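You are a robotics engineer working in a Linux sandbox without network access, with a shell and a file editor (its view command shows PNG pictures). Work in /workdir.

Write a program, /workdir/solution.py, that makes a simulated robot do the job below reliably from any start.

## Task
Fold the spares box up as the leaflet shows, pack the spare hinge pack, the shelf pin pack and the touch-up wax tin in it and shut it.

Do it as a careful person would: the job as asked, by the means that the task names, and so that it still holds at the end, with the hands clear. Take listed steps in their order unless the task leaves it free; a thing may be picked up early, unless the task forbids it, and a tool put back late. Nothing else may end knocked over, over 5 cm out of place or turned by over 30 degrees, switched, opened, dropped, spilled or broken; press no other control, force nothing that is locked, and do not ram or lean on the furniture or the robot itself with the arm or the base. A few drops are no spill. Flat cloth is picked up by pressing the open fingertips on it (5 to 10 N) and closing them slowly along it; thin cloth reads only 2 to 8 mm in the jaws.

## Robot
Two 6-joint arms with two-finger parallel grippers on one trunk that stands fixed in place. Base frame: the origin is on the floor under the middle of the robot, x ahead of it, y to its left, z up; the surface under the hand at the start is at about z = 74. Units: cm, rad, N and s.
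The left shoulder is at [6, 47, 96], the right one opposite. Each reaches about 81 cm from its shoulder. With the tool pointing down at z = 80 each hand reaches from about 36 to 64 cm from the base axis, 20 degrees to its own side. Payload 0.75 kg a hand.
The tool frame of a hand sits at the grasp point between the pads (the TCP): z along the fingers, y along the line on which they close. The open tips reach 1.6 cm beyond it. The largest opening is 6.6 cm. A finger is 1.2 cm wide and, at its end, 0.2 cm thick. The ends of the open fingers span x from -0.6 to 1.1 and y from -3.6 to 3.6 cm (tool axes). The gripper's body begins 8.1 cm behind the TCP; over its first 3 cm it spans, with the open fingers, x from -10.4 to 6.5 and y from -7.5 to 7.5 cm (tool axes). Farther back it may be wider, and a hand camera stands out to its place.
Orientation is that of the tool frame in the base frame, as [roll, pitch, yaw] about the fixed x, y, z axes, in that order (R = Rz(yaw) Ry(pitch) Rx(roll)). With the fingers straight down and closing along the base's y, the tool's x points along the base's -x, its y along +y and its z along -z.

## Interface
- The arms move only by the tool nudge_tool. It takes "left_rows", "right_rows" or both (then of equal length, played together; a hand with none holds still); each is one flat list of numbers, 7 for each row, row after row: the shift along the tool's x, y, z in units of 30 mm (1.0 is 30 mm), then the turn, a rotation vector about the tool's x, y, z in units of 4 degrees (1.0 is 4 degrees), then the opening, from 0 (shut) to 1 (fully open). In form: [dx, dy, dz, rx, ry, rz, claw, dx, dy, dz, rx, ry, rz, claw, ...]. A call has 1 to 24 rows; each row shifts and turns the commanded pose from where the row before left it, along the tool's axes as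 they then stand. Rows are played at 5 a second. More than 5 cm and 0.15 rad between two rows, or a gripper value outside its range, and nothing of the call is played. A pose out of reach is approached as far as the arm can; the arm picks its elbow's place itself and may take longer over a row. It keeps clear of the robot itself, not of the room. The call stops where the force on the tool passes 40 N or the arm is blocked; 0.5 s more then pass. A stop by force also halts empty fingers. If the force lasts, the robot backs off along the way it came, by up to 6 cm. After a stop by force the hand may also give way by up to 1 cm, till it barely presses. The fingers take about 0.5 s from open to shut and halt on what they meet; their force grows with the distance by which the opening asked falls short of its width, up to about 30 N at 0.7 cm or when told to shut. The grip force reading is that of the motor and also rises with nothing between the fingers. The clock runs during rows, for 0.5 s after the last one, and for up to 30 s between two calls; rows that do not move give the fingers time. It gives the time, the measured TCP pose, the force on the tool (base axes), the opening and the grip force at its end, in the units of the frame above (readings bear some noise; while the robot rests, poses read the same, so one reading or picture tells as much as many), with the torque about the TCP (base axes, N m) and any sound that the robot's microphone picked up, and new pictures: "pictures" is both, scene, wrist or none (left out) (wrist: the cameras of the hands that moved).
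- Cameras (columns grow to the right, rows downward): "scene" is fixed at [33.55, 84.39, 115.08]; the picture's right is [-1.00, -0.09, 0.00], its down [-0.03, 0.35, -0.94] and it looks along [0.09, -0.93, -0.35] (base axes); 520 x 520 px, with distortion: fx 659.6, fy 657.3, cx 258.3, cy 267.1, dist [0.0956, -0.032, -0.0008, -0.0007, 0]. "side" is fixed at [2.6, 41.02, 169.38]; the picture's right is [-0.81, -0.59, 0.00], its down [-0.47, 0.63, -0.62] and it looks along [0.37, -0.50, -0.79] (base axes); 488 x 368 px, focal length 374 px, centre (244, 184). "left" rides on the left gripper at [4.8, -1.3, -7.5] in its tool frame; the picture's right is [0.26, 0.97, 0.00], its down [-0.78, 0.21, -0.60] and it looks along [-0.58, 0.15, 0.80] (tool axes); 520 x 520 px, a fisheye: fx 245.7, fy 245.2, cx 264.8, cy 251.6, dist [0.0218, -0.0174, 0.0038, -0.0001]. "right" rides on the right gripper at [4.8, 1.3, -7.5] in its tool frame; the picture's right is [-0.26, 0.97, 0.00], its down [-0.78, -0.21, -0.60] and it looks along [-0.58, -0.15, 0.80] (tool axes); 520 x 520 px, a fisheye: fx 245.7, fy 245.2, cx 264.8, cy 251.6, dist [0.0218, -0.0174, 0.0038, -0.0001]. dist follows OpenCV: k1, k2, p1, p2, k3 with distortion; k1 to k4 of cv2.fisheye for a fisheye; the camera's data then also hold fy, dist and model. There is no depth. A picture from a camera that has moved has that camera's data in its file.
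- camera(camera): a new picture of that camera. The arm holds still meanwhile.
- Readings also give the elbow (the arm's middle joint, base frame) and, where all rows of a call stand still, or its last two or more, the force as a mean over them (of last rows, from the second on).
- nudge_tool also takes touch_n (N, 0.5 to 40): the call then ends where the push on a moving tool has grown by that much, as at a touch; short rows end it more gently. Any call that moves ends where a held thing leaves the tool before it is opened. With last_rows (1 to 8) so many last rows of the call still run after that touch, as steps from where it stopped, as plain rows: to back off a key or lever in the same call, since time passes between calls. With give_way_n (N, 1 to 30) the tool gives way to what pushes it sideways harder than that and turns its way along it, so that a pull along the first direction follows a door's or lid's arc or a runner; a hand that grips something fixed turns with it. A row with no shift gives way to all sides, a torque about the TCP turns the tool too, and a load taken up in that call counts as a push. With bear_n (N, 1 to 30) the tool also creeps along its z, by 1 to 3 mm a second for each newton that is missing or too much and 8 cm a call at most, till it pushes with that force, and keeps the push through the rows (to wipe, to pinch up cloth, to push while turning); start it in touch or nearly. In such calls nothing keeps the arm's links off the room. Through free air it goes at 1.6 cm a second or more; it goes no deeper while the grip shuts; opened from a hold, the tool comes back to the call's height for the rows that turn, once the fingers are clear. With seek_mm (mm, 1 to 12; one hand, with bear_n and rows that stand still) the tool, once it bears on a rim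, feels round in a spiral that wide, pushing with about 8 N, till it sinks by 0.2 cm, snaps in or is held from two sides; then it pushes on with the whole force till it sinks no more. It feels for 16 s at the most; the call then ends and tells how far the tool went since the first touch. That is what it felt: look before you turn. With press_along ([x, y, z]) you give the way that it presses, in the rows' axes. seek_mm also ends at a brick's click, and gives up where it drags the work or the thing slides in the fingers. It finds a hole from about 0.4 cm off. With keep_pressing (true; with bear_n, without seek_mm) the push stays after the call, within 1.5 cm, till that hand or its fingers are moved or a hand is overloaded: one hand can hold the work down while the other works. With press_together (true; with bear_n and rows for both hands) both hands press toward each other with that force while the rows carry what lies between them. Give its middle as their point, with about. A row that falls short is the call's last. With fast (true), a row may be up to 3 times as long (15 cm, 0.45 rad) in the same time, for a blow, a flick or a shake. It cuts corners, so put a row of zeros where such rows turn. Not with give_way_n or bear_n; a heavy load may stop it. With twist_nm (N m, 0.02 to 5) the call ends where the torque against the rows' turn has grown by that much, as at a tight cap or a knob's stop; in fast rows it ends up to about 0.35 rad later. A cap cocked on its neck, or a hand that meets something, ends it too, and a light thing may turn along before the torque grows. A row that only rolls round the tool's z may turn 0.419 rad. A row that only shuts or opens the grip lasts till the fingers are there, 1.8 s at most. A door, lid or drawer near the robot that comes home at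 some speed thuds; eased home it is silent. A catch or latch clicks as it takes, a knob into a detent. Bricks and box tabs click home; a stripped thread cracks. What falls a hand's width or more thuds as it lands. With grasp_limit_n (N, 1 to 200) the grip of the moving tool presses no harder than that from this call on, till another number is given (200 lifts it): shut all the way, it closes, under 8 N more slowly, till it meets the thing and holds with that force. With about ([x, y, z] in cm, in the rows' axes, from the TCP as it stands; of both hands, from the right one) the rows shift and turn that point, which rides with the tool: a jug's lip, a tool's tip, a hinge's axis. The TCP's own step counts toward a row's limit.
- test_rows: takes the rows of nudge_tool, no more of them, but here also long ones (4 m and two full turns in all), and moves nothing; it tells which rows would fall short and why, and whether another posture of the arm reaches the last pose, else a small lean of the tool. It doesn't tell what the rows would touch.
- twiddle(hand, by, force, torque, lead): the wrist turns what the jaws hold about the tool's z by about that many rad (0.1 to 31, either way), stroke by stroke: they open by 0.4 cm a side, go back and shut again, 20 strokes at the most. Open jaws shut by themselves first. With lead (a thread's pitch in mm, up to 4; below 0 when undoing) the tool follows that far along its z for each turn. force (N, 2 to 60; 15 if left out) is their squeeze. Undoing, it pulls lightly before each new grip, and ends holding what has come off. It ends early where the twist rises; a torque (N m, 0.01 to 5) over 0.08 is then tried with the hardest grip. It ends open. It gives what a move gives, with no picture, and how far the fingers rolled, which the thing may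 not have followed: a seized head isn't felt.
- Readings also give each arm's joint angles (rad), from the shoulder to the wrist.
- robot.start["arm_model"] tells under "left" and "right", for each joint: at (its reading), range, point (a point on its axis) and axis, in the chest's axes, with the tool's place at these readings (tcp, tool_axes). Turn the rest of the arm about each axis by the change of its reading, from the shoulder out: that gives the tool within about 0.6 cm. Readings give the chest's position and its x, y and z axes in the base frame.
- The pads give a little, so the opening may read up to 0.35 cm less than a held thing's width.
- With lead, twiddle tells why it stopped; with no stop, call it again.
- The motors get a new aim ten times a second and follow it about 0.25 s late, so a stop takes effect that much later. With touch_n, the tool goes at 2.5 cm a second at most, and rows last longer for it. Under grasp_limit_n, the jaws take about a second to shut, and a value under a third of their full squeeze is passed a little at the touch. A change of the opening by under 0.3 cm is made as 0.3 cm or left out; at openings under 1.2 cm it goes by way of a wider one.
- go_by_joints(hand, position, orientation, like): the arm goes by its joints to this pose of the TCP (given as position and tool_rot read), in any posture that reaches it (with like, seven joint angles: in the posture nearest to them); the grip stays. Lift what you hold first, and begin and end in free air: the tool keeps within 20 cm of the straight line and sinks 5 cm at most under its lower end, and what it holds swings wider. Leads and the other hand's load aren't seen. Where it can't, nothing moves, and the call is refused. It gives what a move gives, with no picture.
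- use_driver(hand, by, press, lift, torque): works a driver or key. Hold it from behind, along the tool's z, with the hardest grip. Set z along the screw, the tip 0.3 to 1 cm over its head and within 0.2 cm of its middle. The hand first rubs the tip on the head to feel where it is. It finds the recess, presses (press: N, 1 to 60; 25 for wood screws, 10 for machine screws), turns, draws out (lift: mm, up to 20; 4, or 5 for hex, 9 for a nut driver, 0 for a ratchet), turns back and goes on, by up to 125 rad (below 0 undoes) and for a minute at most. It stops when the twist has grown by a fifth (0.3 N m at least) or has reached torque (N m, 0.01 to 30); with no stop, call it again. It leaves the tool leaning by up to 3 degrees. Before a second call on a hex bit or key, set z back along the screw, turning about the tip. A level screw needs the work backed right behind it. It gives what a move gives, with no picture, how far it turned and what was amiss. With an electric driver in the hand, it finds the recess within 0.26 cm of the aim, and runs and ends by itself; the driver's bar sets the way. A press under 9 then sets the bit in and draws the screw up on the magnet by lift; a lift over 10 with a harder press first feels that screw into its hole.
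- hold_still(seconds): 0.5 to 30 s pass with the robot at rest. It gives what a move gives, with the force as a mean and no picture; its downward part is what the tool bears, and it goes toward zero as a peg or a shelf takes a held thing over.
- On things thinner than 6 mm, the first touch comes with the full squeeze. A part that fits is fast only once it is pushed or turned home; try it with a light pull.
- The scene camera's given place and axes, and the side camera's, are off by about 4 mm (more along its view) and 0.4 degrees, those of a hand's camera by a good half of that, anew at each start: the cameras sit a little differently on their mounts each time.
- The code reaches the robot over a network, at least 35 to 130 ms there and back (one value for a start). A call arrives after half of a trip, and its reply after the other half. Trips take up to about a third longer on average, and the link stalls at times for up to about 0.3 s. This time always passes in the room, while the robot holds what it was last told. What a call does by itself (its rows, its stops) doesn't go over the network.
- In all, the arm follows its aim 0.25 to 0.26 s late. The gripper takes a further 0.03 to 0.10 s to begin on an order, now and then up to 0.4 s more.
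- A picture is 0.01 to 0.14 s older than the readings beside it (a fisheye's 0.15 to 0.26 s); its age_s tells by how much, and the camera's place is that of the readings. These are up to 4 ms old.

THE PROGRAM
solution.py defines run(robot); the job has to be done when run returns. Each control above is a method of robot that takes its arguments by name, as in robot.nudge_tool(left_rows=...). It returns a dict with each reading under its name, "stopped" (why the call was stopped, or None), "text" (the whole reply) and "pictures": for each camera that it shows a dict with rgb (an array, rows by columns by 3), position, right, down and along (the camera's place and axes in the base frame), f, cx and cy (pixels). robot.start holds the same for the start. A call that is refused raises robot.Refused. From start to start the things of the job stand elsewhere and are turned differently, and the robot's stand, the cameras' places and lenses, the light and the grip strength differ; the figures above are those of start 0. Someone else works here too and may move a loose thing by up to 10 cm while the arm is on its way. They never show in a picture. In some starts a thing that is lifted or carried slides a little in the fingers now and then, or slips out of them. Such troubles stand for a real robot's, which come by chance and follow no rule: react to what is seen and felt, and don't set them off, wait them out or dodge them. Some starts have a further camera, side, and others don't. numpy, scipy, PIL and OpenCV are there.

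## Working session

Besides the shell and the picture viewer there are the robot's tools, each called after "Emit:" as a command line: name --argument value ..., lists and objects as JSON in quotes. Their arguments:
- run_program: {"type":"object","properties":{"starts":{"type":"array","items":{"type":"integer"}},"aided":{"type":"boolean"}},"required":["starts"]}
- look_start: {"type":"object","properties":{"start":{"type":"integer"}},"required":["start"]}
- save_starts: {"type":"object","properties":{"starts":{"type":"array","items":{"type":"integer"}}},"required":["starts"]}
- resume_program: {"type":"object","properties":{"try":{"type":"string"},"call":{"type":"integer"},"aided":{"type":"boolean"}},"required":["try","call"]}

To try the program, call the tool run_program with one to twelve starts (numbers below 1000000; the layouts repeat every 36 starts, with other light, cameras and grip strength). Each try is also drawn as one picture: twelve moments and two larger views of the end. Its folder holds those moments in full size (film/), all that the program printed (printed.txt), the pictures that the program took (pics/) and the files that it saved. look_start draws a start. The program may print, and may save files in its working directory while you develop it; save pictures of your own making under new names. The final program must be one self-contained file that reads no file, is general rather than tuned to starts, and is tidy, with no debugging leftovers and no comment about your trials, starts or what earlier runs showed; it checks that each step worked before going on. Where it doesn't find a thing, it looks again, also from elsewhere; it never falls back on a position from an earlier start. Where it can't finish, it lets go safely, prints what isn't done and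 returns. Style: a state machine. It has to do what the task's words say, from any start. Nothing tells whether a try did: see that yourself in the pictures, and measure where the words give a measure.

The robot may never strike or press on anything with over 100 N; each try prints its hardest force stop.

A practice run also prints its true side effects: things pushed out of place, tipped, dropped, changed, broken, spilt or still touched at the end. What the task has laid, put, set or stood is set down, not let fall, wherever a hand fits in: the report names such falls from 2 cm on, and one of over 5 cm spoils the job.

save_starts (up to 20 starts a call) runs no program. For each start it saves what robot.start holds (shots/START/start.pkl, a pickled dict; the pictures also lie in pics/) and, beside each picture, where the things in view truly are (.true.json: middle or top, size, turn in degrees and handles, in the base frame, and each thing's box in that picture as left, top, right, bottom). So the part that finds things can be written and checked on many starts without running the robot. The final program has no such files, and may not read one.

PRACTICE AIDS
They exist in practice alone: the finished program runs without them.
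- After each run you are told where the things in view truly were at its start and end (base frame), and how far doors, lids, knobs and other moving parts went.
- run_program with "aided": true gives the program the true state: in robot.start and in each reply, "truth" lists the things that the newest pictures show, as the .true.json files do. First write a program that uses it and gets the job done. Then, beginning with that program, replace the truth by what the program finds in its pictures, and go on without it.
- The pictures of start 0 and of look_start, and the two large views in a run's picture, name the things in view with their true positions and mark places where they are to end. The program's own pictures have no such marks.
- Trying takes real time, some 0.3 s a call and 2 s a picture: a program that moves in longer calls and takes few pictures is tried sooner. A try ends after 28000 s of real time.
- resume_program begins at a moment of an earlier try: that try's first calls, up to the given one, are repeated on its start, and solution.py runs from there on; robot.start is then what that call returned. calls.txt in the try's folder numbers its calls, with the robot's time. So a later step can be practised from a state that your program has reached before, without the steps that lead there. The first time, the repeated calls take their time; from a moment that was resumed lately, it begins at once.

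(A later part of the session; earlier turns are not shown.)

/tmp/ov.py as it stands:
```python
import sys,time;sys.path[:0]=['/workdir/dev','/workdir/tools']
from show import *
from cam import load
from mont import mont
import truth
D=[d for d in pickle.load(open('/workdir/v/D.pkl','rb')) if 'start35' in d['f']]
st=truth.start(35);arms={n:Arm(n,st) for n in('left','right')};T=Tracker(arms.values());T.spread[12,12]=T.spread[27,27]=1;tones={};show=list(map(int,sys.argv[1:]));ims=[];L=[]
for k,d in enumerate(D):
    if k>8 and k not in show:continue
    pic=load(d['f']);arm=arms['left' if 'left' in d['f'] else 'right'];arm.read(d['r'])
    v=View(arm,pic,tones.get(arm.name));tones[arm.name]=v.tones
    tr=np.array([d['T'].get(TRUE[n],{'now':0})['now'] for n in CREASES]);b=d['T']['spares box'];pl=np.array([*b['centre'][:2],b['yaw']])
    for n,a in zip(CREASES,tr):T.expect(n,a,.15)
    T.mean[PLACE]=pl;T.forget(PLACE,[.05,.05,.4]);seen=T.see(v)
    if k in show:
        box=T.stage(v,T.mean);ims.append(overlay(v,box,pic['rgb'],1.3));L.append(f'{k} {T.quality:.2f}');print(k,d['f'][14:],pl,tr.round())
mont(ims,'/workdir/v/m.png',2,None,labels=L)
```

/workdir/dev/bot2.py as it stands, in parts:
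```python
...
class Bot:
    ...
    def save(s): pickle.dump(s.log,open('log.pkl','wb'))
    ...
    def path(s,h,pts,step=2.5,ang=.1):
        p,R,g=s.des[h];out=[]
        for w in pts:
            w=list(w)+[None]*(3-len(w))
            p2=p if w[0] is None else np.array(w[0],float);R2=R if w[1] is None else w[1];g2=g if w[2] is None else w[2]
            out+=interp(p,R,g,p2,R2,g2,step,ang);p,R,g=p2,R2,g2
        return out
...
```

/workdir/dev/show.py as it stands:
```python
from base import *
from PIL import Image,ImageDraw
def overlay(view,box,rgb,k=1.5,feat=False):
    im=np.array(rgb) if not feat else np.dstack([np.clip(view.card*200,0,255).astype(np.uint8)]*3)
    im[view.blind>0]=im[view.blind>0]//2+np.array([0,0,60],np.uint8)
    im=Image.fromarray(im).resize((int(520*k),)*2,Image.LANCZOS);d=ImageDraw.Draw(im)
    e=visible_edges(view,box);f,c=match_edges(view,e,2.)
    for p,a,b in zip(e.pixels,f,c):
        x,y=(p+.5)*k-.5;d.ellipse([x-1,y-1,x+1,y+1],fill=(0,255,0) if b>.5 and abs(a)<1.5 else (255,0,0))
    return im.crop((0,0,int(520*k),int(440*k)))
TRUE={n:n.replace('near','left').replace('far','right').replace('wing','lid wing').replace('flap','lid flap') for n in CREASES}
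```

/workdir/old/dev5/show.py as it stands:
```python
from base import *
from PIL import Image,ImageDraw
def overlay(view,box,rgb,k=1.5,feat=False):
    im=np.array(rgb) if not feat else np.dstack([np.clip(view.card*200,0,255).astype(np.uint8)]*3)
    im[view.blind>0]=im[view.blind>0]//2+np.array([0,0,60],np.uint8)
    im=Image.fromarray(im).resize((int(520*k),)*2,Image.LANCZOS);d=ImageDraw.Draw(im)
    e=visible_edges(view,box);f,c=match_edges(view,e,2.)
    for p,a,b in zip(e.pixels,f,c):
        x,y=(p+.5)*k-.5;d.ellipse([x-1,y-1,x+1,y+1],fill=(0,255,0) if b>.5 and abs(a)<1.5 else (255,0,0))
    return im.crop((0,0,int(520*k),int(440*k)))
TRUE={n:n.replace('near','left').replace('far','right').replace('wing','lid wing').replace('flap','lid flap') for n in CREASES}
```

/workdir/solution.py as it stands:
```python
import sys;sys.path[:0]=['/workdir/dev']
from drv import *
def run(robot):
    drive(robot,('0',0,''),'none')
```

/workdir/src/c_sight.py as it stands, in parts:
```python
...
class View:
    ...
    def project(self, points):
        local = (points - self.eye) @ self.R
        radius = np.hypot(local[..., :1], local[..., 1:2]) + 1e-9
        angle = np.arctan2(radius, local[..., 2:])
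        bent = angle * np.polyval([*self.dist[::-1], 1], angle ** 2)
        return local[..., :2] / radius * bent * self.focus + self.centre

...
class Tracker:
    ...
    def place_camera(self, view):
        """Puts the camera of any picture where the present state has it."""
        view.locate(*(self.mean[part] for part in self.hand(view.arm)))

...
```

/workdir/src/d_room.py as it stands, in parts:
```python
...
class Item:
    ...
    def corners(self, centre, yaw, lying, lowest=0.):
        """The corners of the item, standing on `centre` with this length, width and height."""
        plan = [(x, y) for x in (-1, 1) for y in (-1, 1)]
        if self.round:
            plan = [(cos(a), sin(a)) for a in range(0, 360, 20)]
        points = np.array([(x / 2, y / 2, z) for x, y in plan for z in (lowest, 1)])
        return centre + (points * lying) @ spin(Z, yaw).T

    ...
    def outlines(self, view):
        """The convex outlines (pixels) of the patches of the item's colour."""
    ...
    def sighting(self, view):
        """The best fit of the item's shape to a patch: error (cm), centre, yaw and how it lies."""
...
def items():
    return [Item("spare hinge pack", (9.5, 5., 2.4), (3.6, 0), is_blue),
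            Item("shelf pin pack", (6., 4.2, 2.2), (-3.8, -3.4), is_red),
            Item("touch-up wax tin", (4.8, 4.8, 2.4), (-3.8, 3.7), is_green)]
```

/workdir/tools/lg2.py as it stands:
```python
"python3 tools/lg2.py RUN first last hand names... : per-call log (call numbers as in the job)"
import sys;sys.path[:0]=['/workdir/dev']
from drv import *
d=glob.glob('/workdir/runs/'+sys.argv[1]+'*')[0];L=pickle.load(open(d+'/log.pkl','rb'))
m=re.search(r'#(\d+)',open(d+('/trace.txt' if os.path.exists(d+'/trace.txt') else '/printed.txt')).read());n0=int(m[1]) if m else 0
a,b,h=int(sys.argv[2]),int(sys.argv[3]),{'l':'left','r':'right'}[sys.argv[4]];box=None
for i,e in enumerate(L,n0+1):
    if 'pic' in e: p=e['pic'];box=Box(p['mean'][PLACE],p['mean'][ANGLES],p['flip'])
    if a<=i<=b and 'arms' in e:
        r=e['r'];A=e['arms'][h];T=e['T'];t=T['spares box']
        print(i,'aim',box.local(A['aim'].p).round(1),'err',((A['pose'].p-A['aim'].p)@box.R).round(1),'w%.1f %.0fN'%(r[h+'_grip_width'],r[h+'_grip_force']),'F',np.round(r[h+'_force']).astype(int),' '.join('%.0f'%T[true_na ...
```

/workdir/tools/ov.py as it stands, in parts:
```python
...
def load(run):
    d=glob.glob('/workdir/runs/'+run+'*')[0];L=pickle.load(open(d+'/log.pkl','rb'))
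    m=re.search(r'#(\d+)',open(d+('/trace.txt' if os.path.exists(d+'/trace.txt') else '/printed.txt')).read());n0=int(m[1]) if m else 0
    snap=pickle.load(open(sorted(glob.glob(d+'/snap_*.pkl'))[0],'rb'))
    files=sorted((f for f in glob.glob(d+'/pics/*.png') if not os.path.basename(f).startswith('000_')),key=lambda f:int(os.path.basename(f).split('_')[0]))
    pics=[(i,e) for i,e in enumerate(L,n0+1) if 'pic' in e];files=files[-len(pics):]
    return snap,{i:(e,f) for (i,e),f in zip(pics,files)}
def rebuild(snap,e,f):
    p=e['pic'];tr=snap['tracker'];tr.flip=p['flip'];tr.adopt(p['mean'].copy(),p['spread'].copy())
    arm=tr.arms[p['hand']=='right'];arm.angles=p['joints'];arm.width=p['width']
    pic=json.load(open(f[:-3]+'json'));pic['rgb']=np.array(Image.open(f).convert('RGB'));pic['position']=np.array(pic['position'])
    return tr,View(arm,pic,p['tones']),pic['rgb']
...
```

```bash
cd /workdir; grep -n -B7 -A7 FAULT runs/071_start12/trace.txt | cut -c1-150; echo; grep -B4 -A6 FAULT runs/071_start25/trace.txt | cut -c1-190; echo; grep -B9 -A16 FAULT runs/071_start21/trace.txt | cut -c1-150; echo; grep -h "look.* [3-9]p\|lock_wall\|sight.* 0\.[2-9]" runs/071_start{12,25,21}/trace.txt | cut -c1-100
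```

```text
81-#685   sight pin 0.12 [1.16 0.27] -1 
82-#688   look r 1p q0.78  @39.9,-6.3,3 e1.1,0.3,1
83-#692   sight pin 0.06 [1.16 0.27] 0 
84-#704   sight pin 0.10 [1.02 0.28] 0 
85-#709   sight wax 0.07 [0.73 0.25] -32 
86-#712   look l 1p q0.71  @39.9,-6.4,3 e1.1,0.2,1
87-#715   sight wax 0.07 [0.76 0.19] -32 
88:#718 FAULT missed the touch-up wax tin ['pack:254', '__enter__:141', 'in_hand:439', 'pick:415']
89-== recover #718 t=1505 fw=90/90 top=78/79 in=100/100 bw=3/4 flap=67/67 ns=89/89? nW=87/88 nfe=90/90 nbe=87/86? fs=89/89? fW=91/91 ffe=90/90 fbe=87/
90-#726   look l 1p q0.72  @39.8,-6.4,2 e1.0,0.2,0
91-== pack #726 t=1517 fw=91/90? top=77/79 in=100/100 bw=3/4 flap=67/67? ns=89/89 nW=87/88 nfe=90/90? nbe=86/86 fs=89/89 fW=91/91 ffe=90/90 fbe=87/87 
92-#729   sight wax 0.08 [0.88 0.33] -85 
93-#729 aside touch-up wax tin
94-#732   sight wax 0.08 [0.81 0.23] -74 
95-#735   sight wax 0.08 [0.85 0.17] -60 

#192 fold_over r
#209   look r 1p q0.85 ns=92/92 @41.5,-5.7,1 e-0.3,-0.5,-0
== crease_inner_wall #213 t=427 ns=92/92 nfe=-30/-30 nbe=-30/-30 fs=86/85 ffe=-8/-8 fbe=-8/-8 @41.5,-5.7,1 e-0.3,-0.5,-0
#213 prise r inner wall
#225 FAULT stopped in row 1 (right hand): the force on the tool passed its limit at 40 N (the readings are from after the stop); the commanded pose is now the me ['crease_inner_wall:151', 'p
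== recover #225 t=451 in=0/21 ns=92/92 nfe=-30/-30 nbe=-30/-30 fs=86/85 ffe=-8/-8 fbe=-8/-8 @41.5,-5.7,1 e-0.3,-0.6,-0
#233   look l 1p q0.91  @41.7,-5.4,1 e-0.2,-0.5,-1
#237   look r 1p q0.89 nfe=-32/-30 @41.7,-5.4,1 e-0.2,-0.5,-1
== crease_inner_wall #237 t=477 in=21/21 ns=92/92 nfe=-32/-30 nbe=-28/-30 fs=86/85 ffe=-8/-8 fbe=-8/-8 @41.7,-5.4,1 e-0.2,-0.5,-1
== ears #237 t=477 in=21/21 ns=92/92 nfe=-32/-30 nbe=-28/-30 fs=86/85 ffe=-8/-8 fbe=-8/-8 @41.7,-5.4,1 e-0.2,-0.5,-1
#237 clamp l

#372   look l 1p q0.82 nbe=-23/-23 @36.8,-10.2,3 e0.4,0.3,-0
#372 sweep_ear l
#389   look l 2p q0.82 nbe=86/86 @36.8,-10.1,3 e0.3,0.3,0
== front_wall #392 t=844 top=0/2 in=23/21? ns=90/90 nfe=85/83 nbe=86/86 fs=89/88? ffe=86/85 fbe=85/86 @36.8,-10.1,3 e0.3,0.4,0
#392 press l
#401 lift_front_wall r
#413   look r 1p q0.69 fw=36/35 @36.8,-10.2,2 e0.4,0.4,0
#413 break_wall_top r
#437   look r 5p q0.79 fw=22/23 @36.7,-10.1,2 e0.2,0.5,0
#437 FAULT can't make out the front wall ['front_wall:192', 'look:37', 'look:200']
== recover #437 t=934 fw=22/23 top=56/62 in=25/17 ns=88/86 nfe=83/83 nbe=87/86 fs=87/87 ffe=85/85 fbe=86/85 @36.7,-10.1,2 e0.2,0.5,0
#445   look l 1p q0.89  @36.7,-10.3,3 e0.2,0.3,1
#463   look r 5p q0.87 fw=23/23 @36.7,-10.2,3 e0.2,0.4,1
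#492   look r 8p q0.89 top=56/62? @36.7,-10.2,3 e0.2,0.4,1
== front_wall #492 t=1046 fw=24/23? top=56/62? in=25/17 ns=87/86 nfe=84/83 nbe=87/86 fs=87/87 ffe=86/85 fbe=86/85 @36.7,-10.2,3 e0.2,0.4,1
#492 press l
#499 roll_wall_over r
#505   look r 1p q0.85  @36.7,-10.2,3 e0.2,0.4,1
#530   look r 2p q0.86 fw=91/90 @36.8,-10.3,3 e0.3,0.4,1
== back_wall #530 t=1109 fw=91/90 top=80/80 in=100/99 ns=88/90 nfe=90/90 nbe=87/86 fs=88/90 ffe=90/90 fbe=86/85 @36.8,-10.3,3 e0.3,0.4,1
#530 slide r [ 33.  -8. -20.]
#544   look r 2p q0.75  @32.7,-8.2,-20 e0.1,0.3,0
#544 prise l flap
#561   look l 2p q0.77 flap=2/0? @33.0,-7.4,-19 e0.3,0.4,1
#561 prise l flap
#577   look l 2p q0.78 flap=3/1? @33.1,-6.7,-19 e0.3,0.3,0

#433 lock_wall r
#559   look l 3p q0.66 fW=91/91 @39.6,-4.8,3 e1.1,0.1,1
#661   sight hinge 0.16 [1.16 0.25] 0 
#667   sight hinge 0.12 [1.16 0.35] 0 
#682   sight hinge 0.04 [1.06 0.33] 0 
#685   sight pin 0.12 [1.16 0.27] -1 
#692   sight pin 0.06 [1.16 0.27] 0 
#704   sight pin 0.10 [1.02 0.28] 0 
#709   sight wax 0.07 [0.73 0.25] -32 
#729   sight wax 0.08 [0.88 0.33] -85 
#732   sight wax 0.08 [0.81 0.23] -74 
#420 lock_wall r
#561   look l 3p q0.66 fW=90/90 @35.9,-7.6,6 e-0.1,-0.4,-0
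#194   look r 3p q0.92 fs=23/24 @37.7,-9.9,-5 e0.2,0.5,0
#437   look r 5p q0.79 fw=22/23 @36.7,-10.1,2 e0.2,0.5,0
#463   look r 5p q0.87 fw=23/23 @36.7,-10.2,3 e0.2,0.4,1
#492   look r 8p q0.89 top=56/62? @36.7,-10.2,3 e0.2,0.4,1
#641   sight wax 0.07 [0.12 0.36] 87 
#644   sight wax 0.07 [-0.01  0.34] 86 
#716   look l 3p q0.63 fW=91/91 @35.7,-10.0,1 e0.4,0.3,1
#842   sight hinge 0.18 [0.34 0.46] 0 
#848   sight hinge 0.09 [0.52 0.47] 0 
#860   sight hinge 0.04 [0.29 0.54] 1 
#863   sight pin 0.10 [0.45 0.61] 1 
#866   sight pin 0.08 [0.45 0.57] 0 
#870   sight pin 0.07 [0.43 0.54] 0 
#881   sight pin 0.06 [0.57 0.51] 0 
#887   sight pin 0.05 [0.54 0.52] -1 
#901   sight pin 0.07 [0.27 0.45] 0 
#924   sight wax 0.08 [-0.13  0.21] -59 
#1001   look r 3p q0.69 lid=55/56 flap=66/65 @38.5,-4.6,-4 e0.2,0.3,-0
#1033   look r 3p q0.66 lid=55/57 flap=66/65 @38.7,-4.9,-4 e0.2,0.4,1
```

```bash
cd /workdir; python3 tools/lg2.py 071_start12 715 718 l | cut -c1-130; python3 tools/lg2.py 071_start25 219 225 r "inner wall"| cut -c1-130; sed -n '/#530 slide/,/== pack/p' runs/071_start21/trace.txt | cut -c1-110; python3 tools/lg2.py 071_start21 548 558 l flap | cut -c1-130; python3 - <<'EOF'
from PIL import Image
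import sys;sys.path[:0]=['/workdir/tools']
from ov import *
snap,P=load('071_start32');ims=[]
it=items()[0]
for c in (88,94,191):
    e,f=P[c];tr,v,rgb=rebuild(snap,e,f);tr.place_camera(v);err,cen,yaw,ly=it.sighting(v)
    im=rgb.copy();k=5;px=v.project(it.corners(cen,yaw,ly));m=px.mean(0).astype(int)
    x0,y0=max(0,m[0]-70),max(0,m[1]-60);crop=cv2.resize(im[y0:y0+120,x0:x0+140],None,fx=3.4,fy=3.4,interpolation=cv2.INTER_CUBIC)
    for o in it.outlines(v): cv2.polylines(crop,[((o-(x0,y0)+.5)*3.4).astype(np.int32)],True,(255,255,0),1)
    cv2.polylines(crop,[cv2.convexHull(((px-(x0,y0)+.5)*3.4).astype(np.int32))],True,(255,0,0),1);ims.append(crop);print(err)
Image.fromarray(np.hstack(ims)).save('v/a.png')
EOF
```

```text
716 aim [15.8 40.7  4. ] err [ 0.   0.1 -0.1] w6.5 0N F [ 3 -2  4]  [38.8, -6.6] 2 
717 aim [15.8 40.7  0.6] err [ 0.   0.1 -0.3] w6.5 0N F [2 0 4]  [38.8, -6.6] 2 
718 aim [15.8 40.7  0.6] err [-0.   0.2 -0.4] w0.0 16N F [-5  1  3]  [38.8, -6.6] 2 
219 aim [ -0.  -16.2   8. ] err [-0.  -0.  -0.1] w6.6 0N F [3 2 0] -0 [41.8, -5.2] 1 
220 aim [ -0.  -16.9   1.8] err [-0.3 -0.  -0.2] w6.6 0N F [1 2 3] -0 [41.8, -5.2] 1 
221 aim [ -0.  -16.9   1. ] err [-0.2 -0.1 -0.2] w6.6 0N F [3 2 4] -0 [41.8, -5.2] 1 
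222 aim [ -0.  -16.2   0.3] err [-0.1 -0.9 -0. ] w6.6 0N F [-15 -12  15] -0 [41.8, -5.2] 1 
223 aim [ -0.  -17.    0.3] err [-0.2  0.1  0. ] w6.0 9N F [-9 -6 24] 2 [41.8, -5.4] 1 
224 aim [ -0.  -15.6   2.5] err [-0.1 -0.2 -0.1] w5.2 8N F [-10 -12  24] 50 [41.8, -5.4] 1 
225 aim [ -0.  -15.9   2.4] err [0. 0. 0.] w4.9 0N F [ 9 11 -2] 21 [41.8, -5.1] 1 stopped in row 1 (right hand): the force on the 
#530 slide r [ 33.  -8. -20.]
#544   look r 2p q0.75  @32.7,-8.2,-20 e0.1,0.3,0
#544 prise l flap
#561   look l 2p q0.77 flap=2/0? @33.0,-7.4,-19 e0.3,0.4,1
#561 prise l flap
#577   look l 2p q0.78 flap=3/1? @33.1,-6.7,-19 e0.3,0.3,0
#577 prise l flap
#593   look l 2p q0.80 flap=3/0? @33.2,-5.9,-19 e0.3,0.3,0
#593 prise l flap
#608   look l 1p q0.85 flap=21/22 @33.1,-6.7,-19 e0.4,0.4,0
#608 press r
#617 raise_back_wall l
#634   look l 1p q0.84 lid=-0/-0? flap=21/22 @33.2,-6.6,-19 e0.3,0.2,0
== lid_flaps #636 t=1329 fw=90/90 top=78/81 in=100/98 bw=2/3? flap=21/22 ns=90/90 nfe=90/90 nbe=85/86 fs=90/90
#636 aside touch-up wax tin
#641   sight wax 0.07 [0.12 0.36] 87 
#644   sight wax 0.07 [-0.01  0.34] 86 
#652 slide r [ 36. -10.  -4.]
#664   look r 1p q0.73  @36.1,-10.1,-4 e0.2,0.3,-0
#664 prise l far wing
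#685   look l 1p q0.76 fW=23/23 @35.5,-10.2,-1 e0.4,0.3,1
#685 press r
#694 fold_over l
#716   look l 3p q0.63 fW=91/91 @35.7,-10.0,1 e0.4,0.3,1
#719 slide r [38.2 -6.  -4. ]
#730   look r 1p q0.68  @38.4,-6.0,-4 e0.2,0.3,0
#730 prise l near wing
#750   look l 2p q0.87 nW=19/20 @38.2,-6.6,-8 e0.3,0.4,0
#750 prise l near wing
#766   look l 1p q0.88 nW=43/42 @38.8,-7.1,-10 e0.2,0.4,0
#766 press r
#775 fold_over l
#789   look l 1p q0.86 nW=86/86 @38.8,-7.2,-10 e0.2,0.3,-0
#792 prise l flap
#812   look l 1p q0.82 flap=50/50 @39.0,-7.8,-10 e0.3,0.5,-0
#812 press r
#821 fold_over l
#835   look l 1p q0.83 flap=65/64 @39.0,-7.9,-10 e0.4,0.4,-0
== pack #837 t=1722 fw=90/90? top=75/83 in=100/96 bw=-0/3 flap=65/64 ns=90/90 nW=85/86 nfe=90/90? nbe=85/85 fs
549 aim [ 0.1 31.8  8. ] err [-0.2 -0.1 -0.3] w6.3 0N F [-11   7   1] 0 [32.6, -8.5] -20 
550 aim [ 0.1 32.1  1.8] err [-0.1  0.1 -0.3] w6.3 0N F [ 3 -2  4] 0 [32.6, -8.5] -20 
551 aim [ 0.1 32.1  1. ] err [-0.2  0.2 -0.4] w6.3 0N F [-1  0  3] 0 [32.6, -8.5] -20 
552 aim [ 0.1 31.3  0.3] err [0.1 0.8 0. ] w6.4 1N F [-14  11  11] 0 [32.6, -8.5] -20 
553 aim [ 0.1 32.1  0.3] err [ 0.1 -0.3  0.1] w5.6 7N F [-7  3 23] 4 [32.6, -8.5] -20 
554 aim [ 0.1 30.6  2.4] err [-0.6 -0.3 -1.7] w0.0 0N F [-5  8  4] 0 [32.7, -7.8] -20 
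555 aim [ 0.1 30.6  4.4] err [-0.3 -0.2 -0.2] w0.0 0N F [ 6 -9 -8] 0 [32.7, -7.8] -20 
556 aim [ 0.1 31.8  8. ] err [ 0.   0.  -0.2] w6.5 0N F [12 -7 -3] 0 [32.7, -7.8] -20 
557 aim [ 0.1 31.8  8. ] err [-0.  -0.  -0.2] w6.5 0N F [11 -7 -5] 0 [32.7, -7.8] -20 
0.2324229665767954
0.2935393575140049
0.15668875966764312
```

View /workdir/v/a.png

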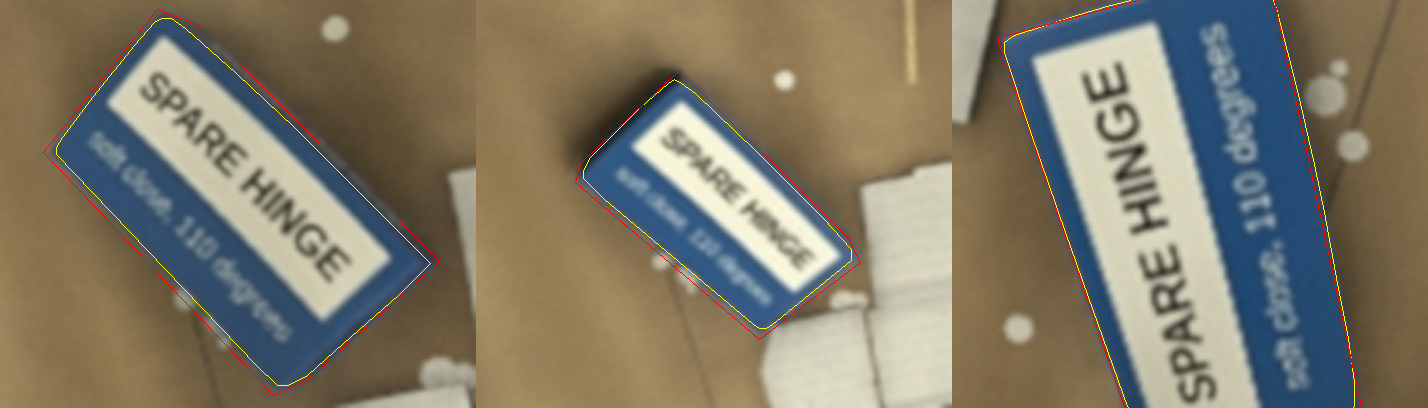

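```bash
cd /workdir && wc -l src/*.py && cat go.sh build.sh
```

```text
   356 src/a_arm.py
   174 src/b_box.py
   340 src/c_sight.py
   165 src/d_room.py
   332 src/e_moves.py
   470 src/f_bench.py
   415 src/g_job.py
  2252 total
#!/bin/bash
# go.sh RUN CALL UNTIL [state to begin with]
cat > /workdir/solution.py <<F
import sys;sys.path[:0]=['/workdir/dev']
from drv import *
def run(robot):
    drive(robot,('$1',${2:-0},'$4'),'$3')
F
#!/bin/bash
cd /workdir; cat src/[a-g]_*.py > ${1:-solution.py}
```

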